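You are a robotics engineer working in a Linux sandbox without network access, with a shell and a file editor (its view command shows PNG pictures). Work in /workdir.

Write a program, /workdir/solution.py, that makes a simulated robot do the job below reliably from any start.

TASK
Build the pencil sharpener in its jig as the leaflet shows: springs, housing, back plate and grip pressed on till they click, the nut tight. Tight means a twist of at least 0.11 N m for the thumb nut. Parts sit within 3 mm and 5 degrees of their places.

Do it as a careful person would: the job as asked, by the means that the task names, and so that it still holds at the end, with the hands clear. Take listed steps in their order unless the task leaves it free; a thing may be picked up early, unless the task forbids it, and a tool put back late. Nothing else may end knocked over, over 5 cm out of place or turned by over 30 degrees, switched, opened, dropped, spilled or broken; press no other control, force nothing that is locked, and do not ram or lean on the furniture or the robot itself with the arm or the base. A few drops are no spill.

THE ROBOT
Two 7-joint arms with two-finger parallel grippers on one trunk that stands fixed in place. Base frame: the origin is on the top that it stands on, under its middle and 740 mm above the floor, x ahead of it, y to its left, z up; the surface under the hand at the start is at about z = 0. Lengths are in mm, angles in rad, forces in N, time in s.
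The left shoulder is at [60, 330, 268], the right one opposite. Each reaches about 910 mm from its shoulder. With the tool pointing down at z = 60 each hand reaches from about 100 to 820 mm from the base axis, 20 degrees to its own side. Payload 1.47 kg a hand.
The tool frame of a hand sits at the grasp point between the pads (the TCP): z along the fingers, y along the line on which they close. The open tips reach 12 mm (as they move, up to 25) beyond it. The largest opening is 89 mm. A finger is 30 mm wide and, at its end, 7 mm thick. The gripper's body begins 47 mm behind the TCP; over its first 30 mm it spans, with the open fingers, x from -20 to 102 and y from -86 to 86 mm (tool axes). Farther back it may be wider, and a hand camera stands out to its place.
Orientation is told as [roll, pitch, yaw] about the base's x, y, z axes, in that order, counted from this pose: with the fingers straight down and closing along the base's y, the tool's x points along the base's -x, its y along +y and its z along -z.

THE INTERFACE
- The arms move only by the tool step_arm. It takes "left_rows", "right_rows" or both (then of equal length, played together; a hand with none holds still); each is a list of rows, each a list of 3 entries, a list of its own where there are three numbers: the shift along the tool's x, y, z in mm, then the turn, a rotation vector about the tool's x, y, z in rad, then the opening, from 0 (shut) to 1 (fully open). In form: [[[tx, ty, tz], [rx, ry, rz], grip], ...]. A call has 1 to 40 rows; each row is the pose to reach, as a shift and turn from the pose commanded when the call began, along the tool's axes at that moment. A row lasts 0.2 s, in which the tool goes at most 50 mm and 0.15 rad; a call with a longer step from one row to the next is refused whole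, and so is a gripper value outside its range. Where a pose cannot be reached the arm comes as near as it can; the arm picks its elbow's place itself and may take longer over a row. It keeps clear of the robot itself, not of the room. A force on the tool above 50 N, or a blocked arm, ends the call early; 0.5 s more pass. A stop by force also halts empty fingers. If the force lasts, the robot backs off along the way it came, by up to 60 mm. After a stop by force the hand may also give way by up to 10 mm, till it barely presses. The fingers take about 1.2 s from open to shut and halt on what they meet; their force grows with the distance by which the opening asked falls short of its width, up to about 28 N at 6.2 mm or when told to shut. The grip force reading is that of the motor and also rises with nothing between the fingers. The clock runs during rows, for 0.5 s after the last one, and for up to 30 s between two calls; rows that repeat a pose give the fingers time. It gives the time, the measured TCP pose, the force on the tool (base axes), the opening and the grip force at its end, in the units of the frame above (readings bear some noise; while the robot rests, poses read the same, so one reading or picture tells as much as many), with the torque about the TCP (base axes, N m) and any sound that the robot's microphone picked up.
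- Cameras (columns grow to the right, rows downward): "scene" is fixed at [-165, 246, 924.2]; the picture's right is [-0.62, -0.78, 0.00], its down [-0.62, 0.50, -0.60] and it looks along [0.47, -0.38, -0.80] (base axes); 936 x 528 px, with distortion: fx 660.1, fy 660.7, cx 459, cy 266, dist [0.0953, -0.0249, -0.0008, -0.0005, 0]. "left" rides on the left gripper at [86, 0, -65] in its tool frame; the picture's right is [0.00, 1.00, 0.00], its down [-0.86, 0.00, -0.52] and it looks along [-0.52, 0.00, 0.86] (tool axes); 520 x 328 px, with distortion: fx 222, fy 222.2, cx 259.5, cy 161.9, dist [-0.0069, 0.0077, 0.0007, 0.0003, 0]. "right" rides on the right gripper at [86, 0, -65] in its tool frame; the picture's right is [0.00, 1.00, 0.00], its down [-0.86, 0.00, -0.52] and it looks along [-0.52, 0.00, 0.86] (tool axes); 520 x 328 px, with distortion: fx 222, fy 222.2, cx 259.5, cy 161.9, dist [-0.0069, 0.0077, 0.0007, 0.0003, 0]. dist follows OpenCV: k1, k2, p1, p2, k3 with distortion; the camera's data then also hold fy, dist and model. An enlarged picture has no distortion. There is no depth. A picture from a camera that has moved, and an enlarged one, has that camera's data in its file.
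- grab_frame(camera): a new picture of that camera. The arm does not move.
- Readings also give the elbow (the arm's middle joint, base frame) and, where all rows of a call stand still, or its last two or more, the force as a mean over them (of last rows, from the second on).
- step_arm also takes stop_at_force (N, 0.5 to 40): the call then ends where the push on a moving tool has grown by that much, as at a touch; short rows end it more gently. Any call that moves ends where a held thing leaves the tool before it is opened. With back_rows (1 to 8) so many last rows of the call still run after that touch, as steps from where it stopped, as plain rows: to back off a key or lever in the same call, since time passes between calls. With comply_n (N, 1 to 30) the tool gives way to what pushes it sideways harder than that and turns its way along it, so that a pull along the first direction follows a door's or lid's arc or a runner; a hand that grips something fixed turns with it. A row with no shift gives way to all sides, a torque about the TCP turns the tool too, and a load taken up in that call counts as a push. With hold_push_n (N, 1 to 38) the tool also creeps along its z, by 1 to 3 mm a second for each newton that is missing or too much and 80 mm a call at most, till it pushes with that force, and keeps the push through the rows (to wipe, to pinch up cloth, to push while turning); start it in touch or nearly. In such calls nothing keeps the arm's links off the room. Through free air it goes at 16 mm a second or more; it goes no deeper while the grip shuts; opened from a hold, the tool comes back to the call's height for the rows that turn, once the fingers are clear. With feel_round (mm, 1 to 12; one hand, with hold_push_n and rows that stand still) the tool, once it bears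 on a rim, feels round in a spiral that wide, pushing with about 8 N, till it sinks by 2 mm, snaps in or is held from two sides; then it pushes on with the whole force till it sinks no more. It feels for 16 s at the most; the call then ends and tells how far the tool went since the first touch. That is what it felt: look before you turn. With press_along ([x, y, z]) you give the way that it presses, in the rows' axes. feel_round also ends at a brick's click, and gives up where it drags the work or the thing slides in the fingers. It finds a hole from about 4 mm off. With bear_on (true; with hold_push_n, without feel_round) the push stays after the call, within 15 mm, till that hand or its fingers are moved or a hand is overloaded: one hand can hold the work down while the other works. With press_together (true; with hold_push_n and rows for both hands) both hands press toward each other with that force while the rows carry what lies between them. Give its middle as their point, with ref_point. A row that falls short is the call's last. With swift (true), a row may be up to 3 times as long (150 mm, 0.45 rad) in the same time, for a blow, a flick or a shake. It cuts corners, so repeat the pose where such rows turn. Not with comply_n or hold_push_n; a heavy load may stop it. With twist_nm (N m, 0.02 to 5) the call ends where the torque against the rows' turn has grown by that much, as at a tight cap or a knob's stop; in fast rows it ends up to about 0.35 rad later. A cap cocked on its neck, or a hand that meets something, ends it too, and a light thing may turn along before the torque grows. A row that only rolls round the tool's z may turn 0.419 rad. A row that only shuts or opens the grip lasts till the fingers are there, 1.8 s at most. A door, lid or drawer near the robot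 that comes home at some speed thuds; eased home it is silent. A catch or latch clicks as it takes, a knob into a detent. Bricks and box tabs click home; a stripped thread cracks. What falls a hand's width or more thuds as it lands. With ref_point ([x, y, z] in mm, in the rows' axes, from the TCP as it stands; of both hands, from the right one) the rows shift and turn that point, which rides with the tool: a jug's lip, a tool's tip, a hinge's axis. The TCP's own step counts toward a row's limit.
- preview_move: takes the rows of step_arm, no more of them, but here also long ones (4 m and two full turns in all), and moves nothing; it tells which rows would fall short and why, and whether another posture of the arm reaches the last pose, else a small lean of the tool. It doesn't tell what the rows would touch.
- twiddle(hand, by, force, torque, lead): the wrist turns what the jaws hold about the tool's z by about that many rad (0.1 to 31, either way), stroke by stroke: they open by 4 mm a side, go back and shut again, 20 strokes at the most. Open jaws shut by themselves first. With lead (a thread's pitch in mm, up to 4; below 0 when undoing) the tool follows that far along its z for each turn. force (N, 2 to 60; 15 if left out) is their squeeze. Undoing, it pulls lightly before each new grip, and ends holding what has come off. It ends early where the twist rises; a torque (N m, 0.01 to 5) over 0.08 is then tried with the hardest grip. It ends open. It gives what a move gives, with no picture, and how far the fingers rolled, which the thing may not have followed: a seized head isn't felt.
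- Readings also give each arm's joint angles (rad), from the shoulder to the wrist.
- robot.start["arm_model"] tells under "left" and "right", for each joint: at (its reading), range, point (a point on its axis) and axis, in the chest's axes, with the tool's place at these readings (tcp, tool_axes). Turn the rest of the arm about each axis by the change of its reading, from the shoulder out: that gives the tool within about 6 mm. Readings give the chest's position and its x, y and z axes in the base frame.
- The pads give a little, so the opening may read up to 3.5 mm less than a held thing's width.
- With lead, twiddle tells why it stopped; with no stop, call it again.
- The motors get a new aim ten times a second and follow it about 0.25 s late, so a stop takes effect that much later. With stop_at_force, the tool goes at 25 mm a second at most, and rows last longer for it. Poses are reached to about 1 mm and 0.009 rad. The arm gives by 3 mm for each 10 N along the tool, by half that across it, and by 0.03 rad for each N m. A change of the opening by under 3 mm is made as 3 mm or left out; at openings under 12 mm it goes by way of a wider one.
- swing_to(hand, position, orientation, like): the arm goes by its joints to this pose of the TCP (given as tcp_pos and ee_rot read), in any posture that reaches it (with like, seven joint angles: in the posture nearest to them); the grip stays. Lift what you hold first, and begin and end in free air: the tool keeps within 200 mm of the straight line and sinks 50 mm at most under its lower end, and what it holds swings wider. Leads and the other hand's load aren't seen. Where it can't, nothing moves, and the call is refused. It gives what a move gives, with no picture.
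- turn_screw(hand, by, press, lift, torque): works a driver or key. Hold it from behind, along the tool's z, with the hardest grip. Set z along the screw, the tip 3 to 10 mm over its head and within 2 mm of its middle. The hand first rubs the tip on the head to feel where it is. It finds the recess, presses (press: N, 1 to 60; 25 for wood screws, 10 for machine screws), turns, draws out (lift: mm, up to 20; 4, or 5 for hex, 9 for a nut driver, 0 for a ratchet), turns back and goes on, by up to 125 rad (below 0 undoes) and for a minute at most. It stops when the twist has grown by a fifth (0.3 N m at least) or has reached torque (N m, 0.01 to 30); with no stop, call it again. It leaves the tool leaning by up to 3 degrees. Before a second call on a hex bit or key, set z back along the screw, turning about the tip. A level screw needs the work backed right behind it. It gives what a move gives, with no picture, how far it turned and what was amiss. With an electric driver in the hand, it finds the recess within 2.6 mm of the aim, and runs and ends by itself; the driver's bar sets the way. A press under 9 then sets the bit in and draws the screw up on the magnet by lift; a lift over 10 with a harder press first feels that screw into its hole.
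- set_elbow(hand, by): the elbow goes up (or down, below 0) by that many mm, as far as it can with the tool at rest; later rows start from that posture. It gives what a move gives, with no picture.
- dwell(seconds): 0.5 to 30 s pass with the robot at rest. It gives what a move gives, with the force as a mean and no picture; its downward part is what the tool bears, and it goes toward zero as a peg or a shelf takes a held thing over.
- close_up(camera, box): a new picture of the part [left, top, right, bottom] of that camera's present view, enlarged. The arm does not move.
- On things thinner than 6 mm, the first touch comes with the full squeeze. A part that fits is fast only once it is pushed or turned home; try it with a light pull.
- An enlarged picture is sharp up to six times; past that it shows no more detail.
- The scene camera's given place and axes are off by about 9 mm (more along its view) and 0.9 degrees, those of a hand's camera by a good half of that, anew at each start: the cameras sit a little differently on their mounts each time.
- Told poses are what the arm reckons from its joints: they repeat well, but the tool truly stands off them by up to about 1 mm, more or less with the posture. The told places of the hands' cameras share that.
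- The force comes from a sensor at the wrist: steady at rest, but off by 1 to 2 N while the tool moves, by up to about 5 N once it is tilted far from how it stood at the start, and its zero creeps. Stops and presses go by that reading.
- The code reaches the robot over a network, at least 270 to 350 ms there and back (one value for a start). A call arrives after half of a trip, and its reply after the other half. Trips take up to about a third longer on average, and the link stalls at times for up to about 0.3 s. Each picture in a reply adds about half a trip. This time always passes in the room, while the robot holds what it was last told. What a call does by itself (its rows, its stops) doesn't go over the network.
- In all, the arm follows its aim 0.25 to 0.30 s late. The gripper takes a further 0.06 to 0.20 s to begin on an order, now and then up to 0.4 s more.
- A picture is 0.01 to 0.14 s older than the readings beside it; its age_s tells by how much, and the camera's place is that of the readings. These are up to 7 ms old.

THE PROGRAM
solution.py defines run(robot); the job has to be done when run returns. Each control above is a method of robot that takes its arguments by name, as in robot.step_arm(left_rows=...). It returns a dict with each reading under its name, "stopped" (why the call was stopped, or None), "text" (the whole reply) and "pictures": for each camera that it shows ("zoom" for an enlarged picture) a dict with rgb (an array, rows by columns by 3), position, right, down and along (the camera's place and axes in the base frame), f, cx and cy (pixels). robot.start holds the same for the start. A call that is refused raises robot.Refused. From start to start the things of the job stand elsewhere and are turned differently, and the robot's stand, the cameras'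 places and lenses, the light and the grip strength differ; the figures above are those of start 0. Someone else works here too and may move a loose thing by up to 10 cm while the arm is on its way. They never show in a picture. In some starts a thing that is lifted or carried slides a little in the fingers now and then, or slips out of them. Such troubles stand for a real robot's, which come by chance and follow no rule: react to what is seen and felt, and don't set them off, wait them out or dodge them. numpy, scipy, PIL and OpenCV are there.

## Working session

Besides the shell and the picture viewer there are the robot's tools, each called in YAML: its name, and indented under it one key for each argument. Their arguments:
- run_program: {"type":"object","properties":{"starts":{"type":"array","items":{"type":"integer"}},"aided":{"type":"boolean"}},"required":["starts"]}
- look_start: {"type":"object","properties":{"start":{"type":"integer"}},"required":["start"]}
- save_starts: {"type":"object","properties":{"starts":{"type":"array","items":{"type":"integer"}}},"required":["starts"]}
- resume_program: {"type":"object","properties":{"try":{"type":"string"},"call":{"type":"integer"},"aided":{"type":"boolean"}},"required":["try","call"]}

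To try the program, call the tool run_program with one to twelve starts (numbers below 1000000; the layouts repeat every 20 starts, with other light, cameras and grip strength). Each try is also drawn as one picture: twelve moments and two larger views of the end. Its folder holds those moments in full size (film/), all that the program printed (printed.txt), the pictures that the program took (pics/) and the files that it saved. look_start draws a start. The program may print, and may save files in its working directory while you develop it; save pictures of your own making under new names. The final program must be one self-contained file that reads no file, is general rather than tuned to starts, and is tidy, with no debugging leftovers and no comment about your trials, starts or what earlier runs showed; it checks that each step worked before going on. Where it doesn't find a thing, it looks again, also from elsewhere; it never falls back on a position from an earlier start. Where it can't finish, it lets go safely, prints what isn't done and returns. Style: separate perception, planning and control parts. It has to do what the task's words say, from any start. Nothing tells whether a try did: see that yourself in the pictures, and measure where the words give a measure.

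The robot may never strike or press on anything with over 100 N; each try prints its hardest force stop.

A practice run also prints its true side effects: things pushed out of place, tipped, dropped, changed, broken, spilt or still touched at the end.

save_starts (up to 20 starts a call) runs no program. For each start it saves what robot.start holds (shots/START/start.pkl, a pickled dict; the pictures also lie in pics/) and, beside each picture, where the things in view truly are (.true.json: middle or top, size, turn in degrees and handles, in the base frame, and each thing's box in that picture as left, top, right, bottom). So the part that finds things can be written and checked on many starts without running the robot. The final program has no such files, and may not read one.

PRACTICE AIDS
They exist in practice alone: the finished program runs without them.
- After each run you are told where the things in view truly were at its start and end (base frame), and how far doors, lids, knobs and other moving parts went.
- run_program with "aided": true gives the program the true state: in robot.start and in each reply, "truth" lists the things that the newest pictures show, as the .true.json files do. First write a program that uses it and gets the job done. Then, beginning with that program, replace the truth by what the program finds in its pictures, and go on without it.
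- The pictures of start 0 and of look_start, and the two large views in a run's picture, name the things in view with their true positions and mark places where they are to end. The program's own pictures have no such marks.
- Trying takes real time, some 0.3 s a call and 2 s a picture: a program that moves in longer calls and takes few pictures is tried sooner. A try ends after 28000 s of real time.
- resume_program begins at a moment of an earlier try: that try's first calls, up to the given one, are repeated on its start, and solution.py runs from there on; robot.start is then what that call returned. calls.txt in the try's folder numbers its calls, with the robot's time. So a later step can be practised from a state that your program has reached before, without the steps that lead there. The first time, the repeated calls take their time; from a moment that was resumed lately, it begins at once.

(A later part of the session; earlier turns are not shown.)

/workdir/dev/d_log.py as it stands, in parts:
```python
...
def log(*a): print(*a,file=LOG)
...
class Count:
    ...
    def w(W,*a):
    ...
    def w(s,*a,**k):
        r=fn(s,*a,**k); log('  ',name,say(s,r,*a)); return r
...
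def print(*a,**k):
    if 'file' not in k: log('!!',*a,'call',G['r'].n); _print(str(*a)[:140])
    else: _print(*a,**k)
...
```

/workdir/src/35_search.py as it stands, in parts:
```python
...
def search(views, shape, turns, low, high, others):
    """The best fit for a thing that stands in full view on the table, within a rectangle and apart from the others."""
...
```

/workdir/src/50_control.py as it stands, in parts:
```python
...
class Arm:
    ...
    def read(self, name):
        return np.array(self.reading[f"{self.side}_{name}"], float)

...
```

run_program:
  starts: [148,149,150,151,153,154,155,156,157,158,159,223]
  aided: true

```text
start 148: the program ran to its end; ended at 1435 s after 776 calls; force stops 0; side effects: none; picture: runs/054_start148/film.png
truly, at the start (base frame, mm): chuck middle [169.0, -10.0, 23.0], turned -91.0 degrees; front plate middle [211.0, 184.0, 29.0], turned -73.0 degrees; bush middle [147.0, -149.0, 7.0], turned -54.0 degrees; spindle middle [312.0, -240.0, 44.0], turned -79.0 degrees; fluted roller middle [321.0, -291.0, 26.0], turned -79.0 degrees; ring gear middle [137.0, -243.0, 4.0], turned -51.0 degrees; clear drawer middle [173.0, 70.0, 27.0], turned -118.0 degrees; collar middle [252.0, -303.0, 4.0], turned -107.0 degrees; crank middle [240.0, -436.0, 12.0], turned -98.0 degrees; feed spring middle [330.0, -335.0, 27.0], turned -79.0 degrees; feed spring middle [338.0, -379.0, 27.0], turned -79.0 degrees; back plate middle [310.0, 40.0, 6.0], turned -3.0 degrees; crank grip middle [327.0, -499.0, 13.0], turned -56.0 degrees; leaflet middle [524.0, -124.0, 133.0], turned -84.0 degrees; pegged block middle [324.0, -306.0, 12.0], turned -79.0 degrees
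truly, at the end (base frame, mm): chuck middle [305.0, -120.0, 33.0], turned -90.0 degrees; front plate middle [271.0, -120.0, 52.0], turned -90.0 degrees; spindle middle [293.0, -120.0, 77.0], turned -178.0 degrees; collar middle [296.0, -120.0, 95.0], turned -119.0 degrees; crank middle [274.0, -120.0, 112.0], turned 180.0 degrees; housing middle [271.0, -120.0, 57.0], turned -90.0 degrees; back plate middle [271.0, -120.0, 86.0], turned -90.0 degrees; thumb nut middle [295.0, -120.0, 115.0], turned 174.0 degrees; crank grip middle [250.0, -120.0, 120.0], turned -24.0 degrees; leaflet middle [524.0, -124.0, 133.0], turned -84.0 degrees; pegged block middle [324.0, -306.0, 12.0], turned -79.0 degrees
Setback in 'fit the front plate': the front plate isn't where it was.
Setback in 'fit the crank': dropped on purpose.
The sharpener is built.

start 149: the program ran to its end; ended at 1056 s after 537 calls; force stops 0; side effects: none; picture: runs/054_start149/film.png
truly, at the start (base frame, mm): chuck middle [125.0, -40.0, 23.0], turned -82.0 degrees; front plate middle [188.0, 111.0, 29.0], turned -98.0 degrees; bush middle [124.0, -271.0, 7.0], turned -87.0 degrees; spindle middle [308.0, -315.0, 44.0], turned -81.0 degrees; fluted roller middle [316.0, -365.0, 26.0], turned -81.0 degrees; ring gear middle [167.0, -411.0, 4.0], turned -40.0 degrees; clear drawer middle [177.0, 31.0, 27.0], turned -91.0 degrees; collar middle [193.0, -294.0, 4.0], turned -94.0 degrees; crank middle [211.0, -529.0, 12.0], turned -89.0 degrees; feed spring middle [323.0, -410.0, 27.0], turned -81.0 degrees; feed spring middle [329.0, -454.0, 27.0], turned -81.0 degrees; back plate middle [283.0, -21.0, 6.0], turned -21.0 degrees; thumb nut middle [337.0, -526.0,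 7.0], turned -91.0 degrees; crank grip middle [153.0, -578.0, 13.0], turned -79.0 degrees; leaflet middle [516.0, -199.0, 133.0], turned -81.0 degrees; pegged block middle [318.0, -380.0, 12.0], turned -81.0 degrees
truly, at the end (base frame, mm): chuck middle [254.0, -170.0, 33.0], turned -90.0 degrees; front plate middle [220.0, -169.0, 52.0], turned -90.0 degrees; bush middle [246.0, -170.0, 38.0], turned 172.0 degrees; spindle middle [406.0, -252.0, 5.0], turned -177.0 degrees; fluted roller middle [316.0, -366.0, 26.0], turned -81.0 degrees; ring gear middle [167.0, -411.0, 4.0], turned -40.0 degrees; clear drawer middle [192.0, -170.0, 50.0], turned -90.0 degrees; collar middle [193.0, -294.0, 4.0], turned -94.0 degrees; crank middle [211.0, -529.0, 12.0], turned -89.0 degrees; feed spring middle [263.0, -153.0, 46.0], turned -112.0 degrees; feed spring middle [229.0, -186.0, 46.0], turned -104.0 degrees; back plate middle [283.0, -21.0, 6.0], turned -21.0 degrees; thumb nut middle [337.0, -526.0, 7.0], turned -91.0 degrees; crank grip middle [153.0, -578.0, 13.0], turned -79.0 degrees; leaflet middle [516.0, -199.0, 133.0], turned -81.0 degrees; pegged block middle [318.0, -380.0, 12.0], turned -81.0 degrees
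Setback in 'fit the chuck': the part slipped out of the fingers.
Setback in 'fit the spindle': dropped on purpose.
Setback in 'fit the spindle': there is no way to take the spindle.
Setback in 'fit the spindle': there is no way to take the spindle.
Setback in 'fit the spindle': there is no way to take the spindle.
Setback in 'fit the spindle': there is no way to take the spindle.
Setback in 'fit the spindle': there is no way to take the spindle.
Setback in 'fit the spindle': there is no way to take the spindle.
Setback in 'fit the spindle': there is no way to take the spindle.
Setback in 'fit the spindle': there is no way to take the spindle.
Setback in 'fit the spindle': there is no way to take the spindle.
Stopped: can't fit the spindle

start 150: the program ran to its end; ended at 1279 s after 725 calls; force stops 0; side effects: none; picture: runs/054_start150/film.png
truly, at the start (base frame, mm): chuck middle [225.0, -1.0, 23.0], turned -95.0 degrees; front plate middle [215.0, 159.0, 29.0], turned -104.0 degrees; spindle middle [309.0, -230.0, 44.0], turned -78.0 degrees; fluted roller middle [320.0, -281.0, 26.0], turned -78.0 degrees; ring gear middle [167.0, -366.0, 4.0], turned -48.0 degrees; clear drawer middle [143.0, -9.0, 27.0], turned -100.0 degrees; collar middle [214.0, -299.0, 4.0], turned -70.0 degrees; crank middle [227.0, -469.0, 12.0], turned -98.0 degrees; feed spring middle [329.0, -325.0, 27.0], turned -78.0 degrees; feed spring middle [339.0, -369.0, 27.0], turned -78.0 degrees; housing middle [350.0, 270.0, 26.0], turned -85.0 degrees; back plate middle [341.0, 82.0, 6.0], turned -5.0 degrees; thumb nut middle [194.0, -546.0, 7.0], turned -89.0 degrees; crank grip middle [237.0, -351.0, 13.0], turned -113.0 degrees; leaflet middle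 [530.0, -234.0, 133.0], turned -100.0 degrees
truly, at the end (base frame, mm): chuck middle [304.0, -120.0, 33.0], turned -90.0 degrees; front plate middle [270.0, -120.0, 52.0], turned -90.0 degrees; spindle middle [293.0, -119.0, 77.0], turned -180.0 degrees; fluted roller middle [286.0, -119.0, 64.0], turned -87.0 degrees; ring gear middle [296.0, -120.0, 75.0], turned -45.0 degrees; clear drawer middle [242.0, -120.0, 50.0], turned -90.0 degrees; collar middle [214.0, -299.0, 4.0], turned -70.0 degrees; crank middle [227.0, -469.0, 12.0], turned -98.0 degrees; feed spring middle [312.0, -103.0, 46.0], turned -120.0 degrees; feed spring middle [279.0, -136.0, 46.0], turned -115.0 degrees; housing middle [406.0, 241.0, 29.0], turned -179.0 degrees; back plate middle [340.0, 81.0, 6.0], turned -6.0 degrees; thumb nut middle [194.0, -546.0, 7.0], turned -89.0 degrees; crank grip middle [237.0, -351.0, 13.0], turned -113.0 degrees; leaflet middle [530.0, -234.0, 133.0], turned -100.0 degrees; pegged block middle [323.0, -295.0, 12.0], turned -78.0 degrees
Setback in 'fit the bush': the bush catches on something.
Setback in 'fit the housing': the part slipped out of the fingers.
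Setback in 'fit the housing': the part slipped out of the fingers.
Setback in 'fit the housing': the fingers met something beside the housing.
Setback in 'fit the housing': the fingers met something beside the housing.
Setback in 'fit the housing': the fingers met something beside the housing.
Setback in 'fit the housing': the fingers met something beside the housing.
Setback in 'fit the housing': the fingers met something beside the housing.
Setback in 'fit the housing': the fingers met something beside the housing.
Setback in 'fit the housing': the fingers met something beside the housing.
Setback in 'fit the housing': the fingers met something beside the housing.
Stopped: can't fit the housing

start 151: the program ran to its end; ended at 1239 s after 649 calls; force stops 0; side effects: none; picture: runs/054_start151/film.png
truly, at the start (base frame, mm): front plate middle [179.0, 194.0, 29.0], turned -85.0 degrees; bush middle [113.0, -161.0, 7.0], turned -88.0 degrees; spindle middle [369.0, -310.0, 44.0], turned -88.0 degrees; fluted roller middle [370.0, -362.0, 26.0], turned -88.0 degrees; ring gear middle [292.0, -296.0, 4.0], turned -87.0 degrees; clear drawer middle [226.0, -21.0, 27.0], turned -108.0 degrees; collar middle [157.0, -259.0, 4.0], turned -93.0 degrees; crank middle [137.0, -392.0, 12.0], turned -78.0 degrees; feed spring middle [372.0, -407.0, 27.0], turned -88.0 degrees; feed spring middle [373.0, -452.0, 27.0], turned -88.0 degrees; housing middle [323.0, 274.0, 26.0], turned -99.0 degrees; back plate middle [334.0, 49.0, 6.0], turned -25.0 degrees; thumb nut middle [149.0, -515.0, 7.0], turned -89.0 degrees; crank grip middle [424.0, -428.0, 13.0], turned -88.0 degrees; leaflet middle [568.0, -11.0, 133.0], turned -77.0 degrees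; pegged block middle [371.0, -377.0, 12.0], turned -88.0 degrees
truly, at the end (base frame, mm): chuck middle [304.0, -120.0, 33.0], turned -90.0 degrees; front plate middle [271.0, -119.0, 52.0], turned -90.0 degrees; bush middle [296.0, -119.0, 38.0], turned 158.0 degrees; spindle middle [369.0, -310.0, 44.0], turned -88.0 degrees; fluted roller middle [370.0, -362.0, 26.0], turned -88.0 degrees; ring gear middle [292.0, -296.0, 4.0], turned -87.0 degrees; clear drawer middle [73.0, 84.0, 23.0], turned -126.0 degrees; collar middle [157.0, -259.0, 4.0], turned -93.0 degrees; crank middle [137.0, -392.0, 12.0], turned -78.0 degrees; feed spring middle [312.0, -104.0, 46.0], turned -116.0 degrees; feed spring middle [279.0, -137.0, 46.0], turned -111.0 degrees; housing middle [323.0, 274.0, 26.0], turned -99.0 degrees; back plate middle [334.0, 49.0, 6.0], turned -25.0 degrees; thumb nut middle [149.0, -515.0, 7.0], turned -89.0 degrees; crank grip middle [424.0, -428.0, 13.0], turned -88.0 degrees; leaflet middle [568.0, -11.0, 133.0], turned -77.0 degrees
Setback in 'fit the bush': the bush catches on something.
Setback in 'fit the drawer': dropped on purpose.
Setback in 'fit the drawer': the fingers didn't get hold of the drawer.
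Setback in 'fit the drawer': the fingers didn't get hold of the drawer.
Setback in 'fit the drawer': the fingers didn't get hold of the drawer.
Setback in 'fit the drawer': the fingers didn't get hold of the drawer.
Setback in 'fit the drawer': the fingers didn't get hold of the drawer.
Setback in 'fit the drawer': the fingers didn't get hold of the drawer.
Setback in 'fit the drawer': the fingers didn't get hold of the drawer.
Setback in 'fit the drawer': the fingers didn't get hold of the drawer.
Setback in 'fit the drawer': the fingers didn't get hold of the drawer.
Stopped: can't fit the drawer

start 153: the program ran to its end; ended at 1358 s after 693 calls; force stops 0; side effects: none; picture: runs/054_start153/film.png
truly, at the start (base frame, mm): chuck middle [140.0, -126.0, 23.0], turned -68.0 degrees; front plate middle [363.0, 146.0, 29.0], turned -90.0 degrees; bush middle [344.0, -243.0, 7.0], turned -99.0 degrees; spindle middle [336.0, -340.0, 44.0], turned -59.0 degrees; fluted roller middle [362.0, -385.0, 26.0], turned -59.0 degrees; ring gear middle [230.0, -420.0, 4.0], turned -30.0 degrees; clear drawer middle [238.0, -42.0, 27.0], turned -96.0 degrees; collar middle [201.0, -338.0, 4.0], turned -74.0 degrees; crank middle [121.0, -447.0, 12.0], turned -124.0 degrees; feed spring middle [385.0, -423.0, 27.0], turned -59.0 degrees; feed spring middle [408.0, -462.0, 27.0], turned -59.0 degrees; housing middle [280.0, 249.0, 26.0], turned -110.0 degrees; back plate middle [374.0, 14.0, 6.0], turned -23.0 degrees; thumb nut middle [143.0, -521.0, 7.0], turned -71.0 degrees; crank grip middle [357.0, -573.0, 13.0], turned -91.0 degrees; leaflet middle [580.0, -42.0, 133.0], turned -80.0 degrees
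truly, at the end (base frame, mm): chuck middle [304.0, -170.0, 33.0], turned -90.0 degrees; front plate middle [270.0, -170.0, 52.0], turned -90.0 degrees; bush middle [296.0, -170.0, 38.0], turned -105.0 degrees; spindle middle [293.0, -170.0, 77.0], turned 178.0 degrees; fluted roller middle [286.0, -169.0, 64.0], turned -54.0 degrees; ring gear middle [297.0, -170.0, 75.0], turned -45.0 degrees; clear drawer middle [242.0, -169.0, 50.0], turned -90.0 degrees; collar middle [201.0, -338.0, 4.0], turned -74.0 degrees; crank middle [121.0, -447.0, 12.0], turned -124.0 degrees; feed spring middle [312.0, -153.0, 46.0], turned -88.0 degrees; feed spring middle [279.0, -186.0, 46.0], turned -83.0 degrees; housing middle [229.0, -6.0, 29.0], turned -156.0 degrees; back plate middle [374.0, 14.0, 6.0], turned -23.0 degrees; thumb nut middle [143.0, -521.0, 7.0], turned -71.0 degrees; crank grip middle [357.0, -573.0, 13.0], turned -91.0 degrees; leaflet middle [580.0, -42.0, 133.0], turned -80.0 degrees
Setback in 'fit the spindle': dropped on purpose.
Setback in 'fit the housing': dropped on purpose.
Setback in 'fit the housing': the fingers met something beside the housing.
Setback in 'fit the housing': the fingers met something beside the housing.
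Setback in 'fit the housing': the fingers met something beside the housing.
Setback in 'fit the housing': the fingers met something beside the housing.
Setback in 'fit the housing': the fingers met something beside the housing.
Setback in 'fit the housing': the fingers met something beside the housing.
Setback in 'fit the housing': the fingers met something beside the housing.
Setback in 'fit the housing': the fingers met something beside the housing.
Setback in 'fit the housing': the fingers met something beside the housing.
Stopped: can't fit the housing

start 154: the program ran to its end; ended at 983 s after 477 calls; force stops 0; side effects: none; picture: runs/054_start154/film.png
truly, at the start (base frame, mm): chuck middle [129.0, -24.0, 23.0], turned -82.0 degrees; front plate middle [129.0, 113.0, 29.0], turned -96.0 degrees; bush middle [154.0, -90.0, 7.0], turned -122.0 degrees; spindle middle [322.0, -275.0, 44.0], turned -76.0 degrees; fluted roller middle [334.0, -325.0, 26.0], turned -76.0 degrees; ring gear middle [118.0, -207.0, 4.0], turned -47.0 degrees; clear drawer middle [208.0, -4.0, 27.0], turned -102.0 degrees; collar middle [231.0, -319.0, 4.0], turned -68.0 degrees; crank middle [163.0, -340.0, 12.0], turned -80.0 degrees; feed spring middle [344.0, -369.0, 27.0], turned -76.0 degrees; feed spring middle [355.0, -413.0, 27.0], turned -76.0 degrees; housing middle [268.0, 279.0, 26.0], turned -92.0 degrees; back plate middle [304.0, 64.0, 6.0], turned -12.0 degrees; thumb nut middle [244.0, -503.0, 7.0], turned -128.0 degrees; crank grip middle [426.0, -454.0, 13.0], turned -118.0 degrees; leaflet middle [528.0, -58.0, 133.0], turned -98.0 degrees
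truly, at the end (base frame, mm): chuck middle [305.0, -120.0, 33.0], turned -90.0 degrees; front plate middle [270.0, -120.0, 52.0], turned -90.0 degrees; bush middle [180.0, -46.0, 7.0], turned -139.0 degrees; spindle middle [322.0, -275.0, 44.0], turned -76.0 degrees; fluted roller middle [334.0, -325.0, 26.0], turned -76.0 degrees; ring gear middle [118.0, -207.0, 4.0], turned -47.0 degrees; clear drawer middle [208.0, -4.0, 27.0], turned -102.0 degrees; collar middle [231.0, -319.0, 4.0], turned -68.0 degrees; crank middle [163.0, -340.0, 12.0], turned -80.0 degrees; feed spring middle [313.0, -103.0, 46.0], turned -113.0 degrees; feed spring middle [280.0, -137.0, 46.0], turned -64.0 degrees; housing middle [268.0, 279.0, 26.0], turned -92.0 degrees; back plate middle [304.0, 64.0, 6.0], turned -12.0 degrees; thumb nut middle [244.0, -503.0, 7.0], turned -128.0 degrees; crank grip middle [426.0, -454.0, 13.0], turned -118.0 degrees; leaflet middle [528.0, -58.0, 133.0], turned -98.0 degrees
Setback in 'fit the chuck': the part slipped out of the fingers.
Setback in 'fit the spring 2': dropped on purpose.
Setback in 'fit the bush': the part slipped out of the fingers.
Setback in 'fit the bush': the bush isn't between the fingers.
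Setback in 'fit the bush': the bush isn't between the fingers.
Setback in 'fit the bush': the bush isn't between the fingers.
Setback in 'fit the bush': the bush isn't between the fingers.
Setback in 'fit the bush': the bush isn't between the fingers.
Setback in 'fit the bush': the bush isn't between the fingers.
Setback in 'fit the bush': the bush isn't between the fingers.
Setback in 'fit the bush': the bush isn't between the fingers.
Setback in 'fit the bush': the bush isn't between the fingers.
Stopped: can't fit the bush

start 155: the program ran to its end; ended at 587 s after 310 calls; force stops 0; side effects: none; picture: runs/054_start155/film.png
truly, at the start (base frame, mm): chuck middle [134.0, -144.0, 23.0], turned -78.0 degrees; bush middle [182.0, -279.0, 7.0], turned -95.0 degrees; spindle middle [350.0, -305.0, 44.0], turned -93.0 degrees; fluted roller middle [348.0, -357.0, 26.0], turned -93.0 degrees; ring gear middle [215.0, -413.0, 4.0], turned -30.0 degrees; clear drawer middle [139.0, -38.0, 27.0], turned -105.0 degrees; collar middle [145.0, -241.0, 4.0], turned -78.0 degrees; crank middle [282.0, -451.0, 12.0], turned -89.0 degrees; feed spring middle [346.0, -402.0, 27.0], turned -93.0 degrees; feed spring middle [343.0, -447.0, 27.0], turned -93.0 degrees; housing middle [385.0, 238.0, 26.0], turned -55.0 degrees; back plate middle [343.0, -22.0, 6.0], turned -11.0 degrees; thumb nut middle [149.0, -507.0, 7.0], turned -103.0 degrees; crank grip middle [400.0, -526.0, 13.0], turned -94.0 degrees; leaflet middle [541.0, -63.0, 133.0], turned -81.0 degrees; pegged block middle [347.0, -372.0, 12.0], turned -93.0 degrees
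truly, at the end (base frame, mm): chuck middle [286.0, 139.0, 23.0], turned 125.0 degrees; front plate middle [150.0, 137.0, 29.0], turned -73.0 degrees; bush middle [182.0, -279.0, 7.0], turned -95.0 degrees; spindle middle [350.0, -305.0, 44.0], turned -93.0 degrees; fluted roller middle [348.0, -357.0, 26.0], turned -93.0 degrees; ring gear middle [215.0, -413.0, 4.0], turned -30.0 degrees; clear drawer middle [139.0, -38.0, 27.0], turned -105.0 degrees; collar middle [145.0, -241.0, 4.0], turned -78.0 degrees; crank middle [282.0, -451.0, 12.0], turned -89.0 degrees; feed spring middle [346.0, -402.0, 27.0], turned -93.0 degrees; feed spring middle [343.0, -447.0, 27.0], turned -93.0 degrees; housing middle [385.0, 238.0, 26.0], turned -55.0 degrees; back plate middle [343.0, -22.0, 6.0], turned -11.0 degrees; thumb nut middle [149.0, -507.0, 7.0], turned -103.0 degrees; crank grip middle [400.0, -526.0, 13.0], turned -94.0 degrees; leaflet middle [541.0, -63.0, 133.0], turned -81.0 degrees
Setback in 'fit the chuck': dropped on purpose.
Setback in 'fit the chuck': the fingers didn't get hold of the chuck.
Stopped: the chuck is nowhere to be seen

start 156: the program ran to its end; ended at 2041 s after 1074 calls; force stops 0; side effects: none; picture: runs/054_start156/film.png
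truly, at the start (base frame, mm): chuck middle [123.0, -51.0, 23.0], turned -91.0 degrees; front plate middle [201.0, 112.0, 29.0], turned -98.0 degrees; bush middle [131.0, -281.0, 7.0], turned -92.0 degrees; spindle middle [301.0, -321.0, 44.0], turned -67.0 degrees; fluted roller middle [321.0, -369.0, 26.0], turned -67.0 degrees; ring gear middle [182.0, -389.0, 4.0], turned -69.0 degrees; clear drawer middle [223.0, -64.0, 27.0], turned -96.0 degrees; collar middle [229.0, -309.0, 4.0], turned -112.0 degrees; crank middle [76.0, -482.0, 12.0], turned -71.0 degrees; feed spring middle [338.0, -410.0, 27.0], turned -67.0 degrees; feed spring middle [356.0, -452.0, 27.0], turned -67.0 degrees; housing middle [218.0, 226.0, 26.0], turned -110.0 degrees; back plate middle [307.0, -37.0, 6.0], turned -16.0 degrees; thumb nut middle [245.0, -581.0, 7.0], turned -75.0 degrees; crank grip middle [297.0, -527.0, 13.0], turned -114.0 degrees; leaflet middle [534.0, -264.0, 133.0], turned -87.0 degrees
truly, at the end (base frame, mm): chuck middle [254.0, -170.0, 33.0], turned -91.0 degrees; front plate middle [220.0, -170.0, 52.0], turned -91.0 degrees; spindle middle [243.0, -171.0, 77.0], turned 180.0 degrees; fluted roller middle [236.0, -171.0, 64.0], turned -61.0 degrees; collar middle [246.0, -171.0, 95.0], turned 52.0 degrees; crank middle [224.0, -171.0, 111.0], turned -180.0 degrees; feed spring middle [263.0, -154.0, 46.0], turned -97.0 degrees; housing middle [220.0, -170.0, 57.0], turned -91.0 degrees; back plate middle [220.0, -170.0, 86.0], turned -91.0 degrees; thumb nut middle [245.0, -171.0, 115.0], turned -119.0 degrees; crank grip middle [199.0, -171.0, 119.0], turned -74.0 degrees; leaflet middle [534.0, -264.0, 133.0], turned -87.0 degrees; pegged block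 middle [327.0, -383.0, 12.0], turned -67.0 degrees
Setback in 'fit the spring 2': dropped on purpose.
Setback in 'fit the drawer': the drawer isn't between the fingers.
Setback in 'fit the ring gear': dropped on purpose.
Setback in 'fit the collar': dropped on purpose.
The sharpener is built.

start 157: the program ran to its end; ended at 1642 s after 788 calls; force stops 0; side effects: none; picture: runs/054_start157/film.png
truly, at the start (base frame, mm): chuck middle [221.0, 2.0, 23.0], turned -105.0 degrees; front plate middle [291.0, 199.0, 29.0], turned -75.0 degrees; bush middle [174.0, -197.0, 7.0], turned -102.0 degrees; spindle middle [313.0, -257.0, 44.0], turned -86.0 degrees; fluted roller middle [317.0, -308.0, 26.0], turned -86.0 degrees; ring gear middle [209.0, -356.0, 4.0], turned -34.0 degrees; clear drawer middle [139.0, 50.0, 27.0], turned -115.0 degrees; collar middle [228.0, -292.0, 4.0], turned -85.0 degrees; crank middle [113.0, -412.0, 12.0], turned -87.0 degrees; feed spring middle [320.0, -353.0, 27.0], turned -86.0 degrees; feed spring middle [323.0, -398.0, 27.0], turned -86.0 degrees; housing middle [120.0, 167.0, 26.0], turned -69.0 degrees; back plate middle [337.0, 26.0, 6.0], turned -7.0 degrees; thumb nut middle [198.0, -522.0, 7.0], turned -111.0 degrees; crank grip middle [176.0, -456.0, 13.0], turned -81.0 degrees; leaflet middle [545.0, -204.0, 133.0], turned -107.0 degrees
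truly, at the end (base frame, mm): chuck middle [304.0, -120.0, 33.0], turned -90.0 degrees; front plate middle [270.0, -120.0, 52.0], turned -90.0 degrees; bush middle [296.0, -120.0, 38.0], turned 156.0 degrees; spindle middle [268.0, -171.0, 19.0], turned 27.0 degrees; fluted roller middle [316.0, -308.0, 26.0], turned -86.0 degrees; ring gear middle [209.0, -356.0, 4.0], turned -34.0 degrees; clear drawer middle [242.0, -120.0, 50.0], turned -90.0 degrees; collar middle [228.0, -292.0, 4.0], turned -85.0 degrees; crank middle [113.0, -412.0, 12.0], turned -87.0 degrees; feed spring middle [312.0, -104.0, 46.0], turned -123.0 degrees; feed spring middle [279.0, -137.0, 46.0], turned -116.0 degrees; housing middle [120.0, 167.0, 26.0], turned -69.0 degrees; back plate middle [337.0, 26.0, 6.0], turned -7.0 degrees; thumb nut middle [198.0, -522.0, 7.0], turned -111.0 degrees; crank grip middle [176.0, -456.0, 13.0], turned -81.0 degrees; leaflet middle [545.0, -204.0, 133.0], turned -107.0 degrees
Setback in 'fit the spindle': dropped on purpose.
Setback in 'fit the spindle': there is no way to take the spindle.
Setback in 'fit the spindle': there is no way to take the spindle.
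Setback in 'fit the spindle': there is no way to take the spindle.
Setback in 'fit the spindle': there is no way to take the spindle.
Setback in 'fit the spindle': there is no way to take the spindle.
Setback in 'fit the spindle': there is no way to take the spindle.
Setback in 'fit the spindle': there is no way to take the spindle.
Setback in 'fit the spindle': there is no way to take the spindle.
Setback in 'fit the spindle': there is no way to take the spindle.
Stopped: can't fit the spindle

start 158: the program ran to its end; ended at 1539 s after 886 calls; force stops 0; side effects: none; picture: runs/054_start158/film.png
truly, at the start (base frame, mm): chuck middle [117.0, -83.0, 23.0], turned -83.0 degrees; front plate middle [169.0, 103.0, 29.0], turned -83.0 degrees; bush middle [94.0, -225.0, 7.0], turned -86.0 degrees; spindle middle [269.0, -304.0, 44.0], turned -85.0 degrees; fluted roller middle [274.0, -355.0, 26.0], turned -85.0 degrees; ring gear middle [166.0, -389.0, 4.0], turned -96.0 degrees; clear drawer middle [113.0, -5.0, 27.0], turned -75.0 degrees; collar middle [151.0, -329.0, 4.0], turned -110.0 degrees; crank middle [175.0, -493.0, 12.0], turned -74.0 degrees; feed spring middle [278.0, -400.0, 27.0], turned -85.0 degrees; feed spring middle [282.0, -445.0, 27.0], turned -85.0 degrees; back plate middle [261.0, -33.0, 6.0], turned -8.0 degrees; thumb nut middle [186.0, -567.0, 7.0], turned -111.0 degrees; crank grip middle [369.0, -539.0, 13.0], turned -86.0 degrees; leaflet middle [462.0, -237.0, 133.0], turned -101.0 degrees; pegged block middle [275.0, -370.0, 12.0], turned -85.0 degrees
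truly, at the end (base frame, mm): chuck middle [255.0, -170.0, 33.0], turned -90.0 degrees; front plate middle [221.0, -170.0, 52.0], turned -90.0 degrees; spindle middle [243.0, -171.0, 77.0], turned -177.0 degrees; collar middle [246.0, -171.0, 95.0], turned -108.0 degrees; crank middle [224.0, -171.0, 112.0], turned -179.0 degrees; housing middle [221.0, -170.0, 57.0], turned -91.0 degrees; back plate middle [221.0, -170.0, 86.0], turned -91.0 degrees; thumb nut middle [245.0, -170.0, 115.0], turned -179.0 degrees; crank grip middle [200.0, -172.0, 120.0], turned -51.0 degrees; leaflet middle [462.0, -237.0, 133.0], turned -101.0 degrees; pegged block middle [276.0, -371.0, 12.0], turned -85.0 degrees
Setback in 'fit the front plate': dropped on purpose.
Setback in 'fit the housing': the housing has slid in the fingers.
The sharpener is built.

start 159: the program ran to its end; ended at 1334 s after 724 calls; force stops 0; side effects: none; picture: runs/054_start159/film.png
truly, at the start (base frame, mm): chuck middle [209.0, -3.0, 23.0], turned -89.0 degrees; front plate middle [226.0, 152.0, 29.0], turned -86.0 degrees; bush middle [264.0, -261.0, 7.0], turned -94.0 degrees; spindle middle [416.0, -287.0, 44.0], turned -108.0 degrees; fluted roller middle [400.0, -336.0, 26.0], turned -108.0 degrees; ring gear middle [292.0, -378.0, 4.0], turned -48.0 degrees; clear drawer middle [161.0, 74.0, 27.0], turned -79.0 degrees; collar middle [136.0, -237.0, 4.0], turned -102.0 degrees; crank middle [159.0, -326.0, 12.0], turned -73.0 degrees; feed spring middle [387.0, -378.0, 27.0], turned -108.0 degrees; feed spring middle [373.0, -421.0, 27.0], turned -108.0 degrees; housing middle [314.0, 252.0, 26.0], turned -84.0 degrees; back plate middle [344.0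, 21.0, 6.0], turned 21.0 degrees; thumb nut middle [136.0, -413.0, 7.0], turned -83.0 degrees; crank grip middle [229.0, -465.0, 13.0], turned -127.0 degrees; leaflet middle [510.0, -20.0, 133.0], turned -90.0 degrees
truly, at the end (base frame, mm): chuck middle [305.0, -120.0, 33.0], turned -90.0 degrees; front plate middle [271.0, -120.0, 52.0], turned -90.0 degrees; spindle middle [293.0, -120.0, 77.0], turned -176.0 degrees; fluted roller middle [286.0, -121.0, 64.0], turned -111.0 degrees; collar middle [296.0, -120.0, 95.0], turned 171.0 degrees; crank middle [274.0, -120.0, 112.0], turned -180.0 degrees; housing middle [271.0, -120.0, 57.0], turned -90.0 degrees; back plate middle [271.0, -120.0, 86.0], turned -90.0 degrees; thumb nut middle [295.0, -120.0, 115.0], turned 180.0 degrees; crank grip middle [249.0, -120.0, 120.0], turned -89.0 degrees; leaflet middle [510.0, -20.0, 133.0], turned -90.0 degrees; pegged block middle [395.0, -349.0, 12.0], turned -107.0 degrees
The sharpener is built.

start 223: the program ran to its end; ended at 1915 s after 1042 calls; force stops 0; side effects: none; picture: runs/054_start223/film.png
truly, at the start (base frame, mm): chuck middle [252.0, 318.0, 23.0], turned -142.0 degrees; front plate middle [505.0, 284.0, 29.0], turned -137.0 degrees; spindle middle [192.0, -9.0, 44.0], turned -122.0 degrees; fluted roller middle [164.0, -53.0, 26.0], turned -122.0 degrees; ring gear middle [48.0, 163.0, 4.0], turned -94.0 degrees; clear drawer middle [296.0, 243.0, 27.0], turned -98.0 degrees; collar middle [166.0, 62.0, 4.0], turned -124.0 degrees; crank middle [-35.0, 91.0, 12.0], turned -103.0 degrees; feed spring middle [140.0, -91.0, 27.0], turned -122.0 degrees; feed spring middle [116.0, -129.0, 27.0], turned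 -122.0 degrees; housing middle [520.0, 411.0, 26.0], turned -150.0 degrees; back plate middle [413.0, 197.0, 6.0], turned -11.0 degrees; crank grip middle [13.0, -145.0, 13.0], turned -169.0 degrees; leaflet middle [535.0, 36.0, 133.0], turned -142.0 degrees; pegged block middle [156.0, -65.0, 12.0], turned -122.0 degrees
truly, at the end (base frame, mm): chuck middle [272.0, 124.0, 33.0], turned -135.0 degrees; front plate middle [248.0, 149.0, 52.0], turned -135.0 degrees; collar middle [266.0, 131.0, 95.0], turned 77.0 degrees; crank middle [249.0, 146.0, 111.0], turned 136.0 degrees; housing middle [248.0, 149.0, 57.0], turned -135.0 degrees; back plate middle [248.0, 149.0, 86.0], turned -135.0 degrees; thumb nut middle [265.0, 131.0, 115.0], turned -49.0 degrees; crank grip middle [232.0, 163.0, 120.0], turned 89.0 degrees; leaflet middle [535.0, 36.0, 133.0], turned -142.0 degrees; pegged block middle [156.0, -66.0, 12.0], turned -122.0 degrees
Setback in 'fit the ring gear': the part slipped out of the fingers.
Setback in 'fit the back plate': the part slipped out of the fingers.
Setback in 'fit the back plate': the back plate has slid in the fingers.
Setback in 'fit the thumb nut': dropped on purpose.
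The sharpener is built.
```

```bash
cd /workdir; cat > /tmp/c.py <<'E'
import re,glob,collections
for run in ('040','041','042','043','044','045','047','049','054'):
    n=collections.Counter(); ev=[]
    for f in sorted(glob.glob(f'runs/{run}_start*/log.txt')):
        L=open(f).read().split('\n'); w=0
        for i,l in enumerate(L):
            m=re.search(r'approach \w+ \w+ .* w([\d.]+) ',l)
            if m: w=float(m.group(1)); n[w>=24]+=1
            if l.startswith('!!') and ('slipped' in l or 'has slid' in l or 'fingers.' in l and 'seen' in l): ev.append(f"{f[-11:-8]}:{l.split('fit the ')[-1].split(chr(39))[0]}/{w:.0f}/{'SLIP' if 'slipped' in l else 'slid'}")
    print(run,dict(n),' '.join(ev))
E
python /tmp/c.py | cut -c1-900; grep -h LAPSE runs/054_start*/log.txt | cut -c1-700 | head
```

```text
040 {} 
041 {} 
042 {False: 46, True: 37} t14:back plate/58/slid t14:back plate/58/slid rt9:bush/16/SLIP rt9:housing/58/slid
043 {True: 40, False: 75} t10:front plate/58/SLIP t18:bush/16/SLIP
044 {False: 67, True: 51} 101:thumb nut/24/SLIP 101:thumb nut/24/SLIP 101:thumb nut/24/slid 102:crank/18/slid
045 {True: 102, False: 132} 105:chuck/46/SLIP 105:bush/16/SLIP 116:housing/58/slid 116:crank/18/SLIP 117:housing/58/slid 117:thumb nut/24/slid 119:thumb nut/24/SLIP 123:chuck/46/SLIP 123:ring gear/56/SLIP 126:chuck/5/SLIP
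047 {False: 80, True: 81} 121:drawer/46/SLIP 129:front plate/58/SLIP 130:housing/58/slid 130:housing/58/slid 130:housing/58/slid 130:housing/58/slid 130:housing/58/slid 130:housing/58/slid 130:housing/58/slid 130:housing/58/slid 133:front plate/58/SLIP 152:thumb nut/24/SLIP
049 {True: 105, False: 133} 138:crank/18/SLIP 139:back plate/58/SLIP 142:ring gear/42/slid 146:chuck/5/SLIP 147:thumb nut/24/SLIP 147:thumb nut/24/slid
054 {False: 130, True: 87} 149:chuck/16/SLIP 150:housing/58/SLIP 150:housing/58/SLIP 154:chuck/46/SLIP 154:bush/16/SLIP 158:housing/58/slid 223:ring gear/56/SLIP 223:back plate/58/SLIP 223:back plate/58/slid
   LAPSE 1026 [519.45   1.23 136.53  -2.02  -0.  ] -> [518.35   1.23 133.53  -2.02  -0.  ] at [522.16   1.24 142.8   -2.02   0.01] ['[-0.7 0.9 -3.0|0.000 0.000 0.000]', '[-0.7 0.9 -3.0|0.000 0.000 0.000]'] [] time_s: 1885.2 | right_tcp_pos: [230.9, 163.4, 142.8] | right_ee_rot: [-0.012, -0.007, 2.363] | right_ft_force: [-2.5, 1.4, 11.9] | right_ft_torque: [0.1, -0.07, 0.01] | right_grip_width: 16.3 | right_gripper_force: 28.0 | right_joint angles: [1.192, 0.257, 0.047, 1.977, -0.012, 0.895, 2.025] | right_elbow: [103.9, -213.2, 538.0] | right joints allow a turn about the tool's z of: [1.047, -5.76]
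   LAPSE 1027 [518.35   1.23 133.53  -2.02  -0.  ] -> [517.23   1.23 130.53  -2.02  -0.  ] at [521.88   1.24 142.1   -2.02   0.01] ['[-0.8 0.9 -3.0|0.000 0.000 0.000]', '[-0.8 0.9 -3.0|0.000 0.000 0.000]'] [] time_s: 1886.5 | right_tcp_pos: [230.9, 163.1, 142.1] | right_ee_rot: [-0.014, -0.009, 2.363] | right_ft_force: [-3.2, 1.6, 15.2] | right_ft_torque: [0.01, -0.09, -0.01] | right_grip_width: 16.3 | right_gripper_force: 28.5 | right_joint angles: [1.192, 0.255, 0.047, 1.981, -0.014, 0.888, 2.025] | right_elbow: [103.9, -213.2, 538.0] | right joints allow a turn about the tool's z of: [1.047, -5.76] | heard: snap
```

```bash
cd /workdir; awk '/== fit the housing/,0' runs/054_start150/log.txt | cut -c1-185 | head -48; echo; awk '/== fit the bush/,0' runs/054_start154/log.txt | cut -c1-185 | head -36
```

```text
== fit the housing call 444 t 714.1 real 910 cpu 60 pics 126
   approach right fit [666.47   1.12  98.57  -1.03  -0.  ] w58 aside0.0 lean0.0 c0.3 t723.6
  112 locate housing 0.86 [0.7 -0.2 -0.1|0.000 -0.000 -0.000] True truth[ 0.6 -0.5 -0.3] yaw -85.0 tilt 0
  113 locate housing 0.82 [-0.1 0.1 0.3|0.000 0.000 -0.001] True truth[ 0.6 -0.6 -0.6] yaw -85.0 tilt 0
  114 locate_held housing 0.81 (firm 0.81 loose 0.81) [-0.0 -0.1 -0.2|-0.003 0.002 0.003]  truth[ 0.7 -0.7 -0.5] yaw -85.0 tilt 0
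  115 locate_held housing 0.88 (firm 0.88 loose 0.88) [-0.1 -0.2 -0.2|-0.003 0.002 0.003]  truth[ 0.7 -0.3  0.2] yaw -85.0 tilt 0
   grasp w 58.0 now 58.0 F[ 0.8 -0.7 -1.2]
   # 460 step_arm stopped in row 4 (right hand): the held thing left the tool; the commanded pose is now the measured one  [375.1, 199.2, 126.8] t 739.2
!! Setback in 'fit the housing': the part slipped out of the fingers. call 460
   seek housing 0.86 [378.33 254.66]
   seek_fallen 116 housing 0.86 at [378.33 254.66   0.4 ] tilt 0.00 views 6 truth[ 1.5 -0.3 -0.4] yaw -67.0 tilt 0
   approach right fit [645.39   1.1   98.57  -0.69  -0.  ] w58 aside0.0 lean0.0 c0.2 t794.5
  117 locate housing 0.83 [0.1 -0.3 -0.1|0.000 -0.000 -0.000] True truth[ 1.3 -0.1 -0.3] yaw -67.0 tilt 0
  118 locate housing 0.82 [-0.1 0.1 0.2|0.000 0.000 -0.000] True truth[ 1.4 -0.2 -0.5] yaw -67.0 tilt 0
  119 locate_held housing 0.83 (firm 0.83 loose 0.83) [0.4 -0.2 -0.1|0.001 0.005 -0.002]  truth[ 1.4  0.  -0.4] yaw -66.0 tilt 0
  120 locate_held housing 0.90 (firm 0.90 loose 0.90) [0.3 -0.2 -0.2|0.001 0.006 -0.003]  truth[ 0.6 -0.2 -0.1] yaw -66.0 tilt 0
   grasp w 58.0 now 58.0 F[ 1.2 -1.1 -1.4]
   # 489 step_arm stopped in row 8 (right hand): the held thing left the tool; the commanded pose is now the measured one  [410.0, 107.7, 141.4] t 810.4
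!! Setback in 'fit the housing': the part slipped out of the fingers. call 489
  121 locate_fitted drawer 0.50 [0.6 -0.9 0.0|0.000 0.000 -0.001] seat [-0.3 -0.3 0.1|0.000 0.000 -0.000]  truth[ 1.1 -0.4  0.1] yaw -90.0 tilt 0
  122 seated drawer 0.52 [0.6 -0.8 0.5|0.001 0.005 -0.001] seat [-0.4 -0.2 0.6|0.001 0.005 -0.000] True truth[ 1.  -0.4 -0.4] yaw -90.0 tilt 0
   seek housing 0.34 [430.15 243.94]
   seek_fallen 123 housing 0.81 at [430.45 213.34  29.12] tilt 1.57 views 6 truth[ 0.5 -0.3 -0.1] yaw -163.0 tilt 90
   approach right FETCH [645.18   1.1  107.7    0.47   0.  ] w3 aside13 lean0 c4.1 t868.0
  124 locate housing 0.76 [-0.2 0.2 0.3|-0.000 -0.000 0.000] True truth[ 0.8 -0.6  0. ] yaw -163.0 tilt 90
   # 513 step_arm touch  [349.8, 247.4, 83.1] t 871.3
!! Setback in 'fit the housing': the fingers met something beside the housing. call 513
  125 locate_fitted drawer 0.48 [0.0 0.4 0.1|0.000 0.000 0.001] seat [-0.3 0.2 0.2|0.000 0.000 0.001]  truth[ 1.1 -0.8  0. ] yaw -90.0 tilt 0
  126 seated drawer 0.50 [0.1 0.4 0.6|0.000 0.004 0.001] seat [-0.2 0.2 0.8|0.000 0.004 0.001] True truth[ 0.9 -0.8 -0.5] yaw -90.0 tilt 0
   seek housing 0.27 [429.06 239.9 ]
   seek_fallen 127 housing 0.82 at [430.11 214.15  29.42] tilt 1.57 views 6 truth[ 0.9 -1.1 -0.1] yaw -180.0 tilt 90
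   approach right FETCH [701.42   0.97 108.16   0.6    0.  ] w3 aside13 lean0 c4.2 t931.3
  128 locate housing 0.76 [0.3 -0.3 -0.2|0.000 -0.006 0.000] True truth[ 0.7 -0.8 -0.5] yaw -180.0 tilt 90
   # 543 step_arm touch  [459.1, 247.4, 83.1] t 934.7
!! Setback in 'fit the housing': the fingers met something beside the housing. call 543
  129 locate_fitted drawer 0.49 [-0.0 -0.4 0.1|0.000 0.000 -0.000] seat [-0.3 -0.3 0.2|0.000 0.000 0.001]  truth[ 1.1 -0.4 -0. ] yaw -90.0 tilt 0
  130 seated drawer 0.52 [-0.1 -0.4 0.6|0.001 0.005 -0.001] seat [-0.4 -0.2 0.8|0.001 0.005 0.000] True truth[ 1.  -0.4 -0.5] yaw -90.0 tilt 0
   seek housing 0.26 [429.55 240.09]
   seek_fallen 131 housing 0.81 at [430.46 214.15  29.44] tilt 1.57 views 6 truth[ 0.6 -0.1 -0.1] yaw -180.0 tilt 90
   approach right FETCH [645.78   1.11 108.19   0.47   0.  ] w3 aside13 lean0 c5.6 t992.1
  132 locate housing 0.70 [0.5 0.0 -0.3|0.000 -0.006 0.000] True truth[ 0.2  0.3 -0.1] yaw -180.0 tilt 90
   # 573 step_arm touch  [350.1, 246.7, 83.2] t 995.3
!! Setback in 'fit the housing': the fingers met something beside the housing. call 573
  133 locate_fitted drawer 0.51 [-0.3 0.6 0.1|-0.000 0.000 0.001] seat [-0.6 0.3 0.3|0.000 0.000 0.002]  truth[ 1.4 -1.  -0.1] yaw -90.0 tilt 0
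  134 seated drawer 0.53 [-0.2 0.6 0.6|0.000 0.004 0.001] seat [-0.6 0.3 0.8|0.000 0.004 0.002] True truth[ 1.2 -1.  -0.6] yaw -90.0 tilt 0
   seek housing 0.27 [429.58 240.5 ]
   seek_fallen 135 housing 0.81 at [430.38 214.72  29.32] tilt 1.57 views 6 truth[ 0.6 -0.7  0. ] yaw 180.0 tilt 90
   approach right FETCH [702.04   0.97 107.99   0.6   -0.  ] w3 aside13 lean0 c5.7 t1056.5

== fit the bush call 262 t 468.2 real 587 cpu 82 pics 84
   approach right fit [246.19   1.18  64.11   0.    -0.  ] w16 aside12.7 lean0.0 c0.0 t478.1
  056 locate bush 0.82 [-3.4 0.6 -0.0|-0.000 0.000 0.000] True truth[-0.3 -0.2 -0.2] yaw -122.0 tilt 0
  057 locate bush 0.84 [-0.2 -0.2 0.0|-0.000 -0.000 0.000] True truth[-0.1 -0.1 -0.3] yaw -122.0 tilt 0
  058 locate_held bush 0.82 (firm 0.82 loose 0.83) [0.0 0.2 -0.1|-0.001 -0.009 -0.001]  truth[-0.1  0.2 -0.3] yaw -122.0 tilt 0
  059 locate_held bush 0.77 (firm 0.77 loose 0.77) [0.0 0.2 -0.1|-0.002 -0.009 -0.001]  truth[-0.1  0.6 -0.8] yaw -122.0 tilt 0
   grasp w 15.6 now 15.6 F[ 0.3 -0.2  0.2]
   # 277 step_arm stopped in row 4 (right hand): the held thing left the tool; the commanded pose is now the measured one  [215.3, -59.8, 108.1] t 491.5
!! Setback in 'fit the bush': the part slipped out of the fingers. call 277
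   seek bush 0.82 [181.05 -45.79]
   seek_fallen 060 bush 0.82 at [181.05 -45.79   0.4 ] tilt 0.00 views 6 truth[-1.1 -0.2 -0.3] yaw -139.0 tilt 0
   approach right fit [296.8    1.18  64.11  -0.27  -0.  ] w16 aside12.7 lean0.0 c0.1 t535.3
  061 locate bush 0.62 [-0.7 -0.4 -0.0|-0.000 -0.000 -0.000] True truth[-0.3  0.2 -0.3] yaw -139.0 tilt 0
  062 locate bush 0.13 [-0.3 -0.2 0.0|0.000 -0.000 0.000] False truth[-0.1  0.4 -0.3] yaw -139.0 tilt 0
!! Setback in 'fit the bush': the bush isn't between the fingers. call 299
   seek bush 0.85 [181.25 -45.38]
   seek_fallen 063 bush 0.85 at [181.25 -45.38   0.4 ] tilt 0.00 views 6 truth[-1.2 -0.6 -0.3] yaw -139.0 tilt 0
   approach right fit [297.25   1.18  64.11  -0.27  -0.  ] w16 aside12.7 lean0.0 c0.1 t582.7
  064 locate bush 0.62 [-0.9 -0.6 -0.0|-0.000 -0.000 0.000] True truth[-0.3  0.  -0.3] yaw -139.0 tilt 0
  065 locate bush 0.13 [-0.4 -0.2 0.0|0.000 -0.000 0.000] False truth[ 0.1  0.2 -0.3] yaw -139.0 tilt 0
!! Setback in 'fit the bush': the bush isn't between the fingers. call 321
   seek bush 0.83 [181.35 -45.81]
   seek_fallen 066 bush 0.83 at [181.35 -45.81   0.4 ] tilt 0.00 views 6 truth[-1.3 -0.2 -0.3] yaw -139.0 tilt 0
   approach right fit [296.89   1.18  64.11  -0.27  -0.  ] w16 aside12.7 lean0.0 c0.1 t632.0
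  067 locate bush 0.61 [-1.2 -0.6 -0.0|-0.000 -0.000 0.000] True truth[-0.2  0.4 -0.3] yaw -139.0 tilt 0
  068 locate bush 0.15 [-0.0 0.3 -0.0|-0.000 0.000 0.000] False truth[-0.2  0.2 -0.3] yaw -139.0 tilt 0
!! Setback in 'fit the bush': the bush isn't between the fingers. call 343
   seek bush 0.84 [181.11 -45.26]
   seek_fallen 069 bush 0.84 at [181.11 -45.26   0.4 ] tilt 0.00 views 6 truth[-1.1 -0.7 -0.3] yaw -139.0 tilt 0
   approach right fit [297.3    1.18  64.11  -0.27  -0.  ] w16 aside12.7 lean0.0 c0.1 t684.7
  070 locate bush 0.61 [-1.0 -1.0 -0.0|-0.000 -0.000 -0.000] True truth[-0.1  0.2 -0.3] yaw -139.0 tilt 0
  071 locate bush 0.14 [0.0 -0.0 0.0|-0.000 -0.000 0.000] False truth[-0.1  0.3 -0.3] yaw -139.0 tilt 0
!! Setback in 'fit the bush': the bush isn't between the fingers. call 365
   seek bush 0.84 [181.3 -45.8]
   seek_fallen 072 bush 0.84 at [181.37 -45.78  -0.04] tilt 0.00 views 6 truth[-1.4 -0.2  0.2] yaw -139.0 tilt 0
   approach right fit [297.06   1.18  63.77  -0.27   0.  ] w16 aside12.7 lean0.0 c0.1 t739.0
```

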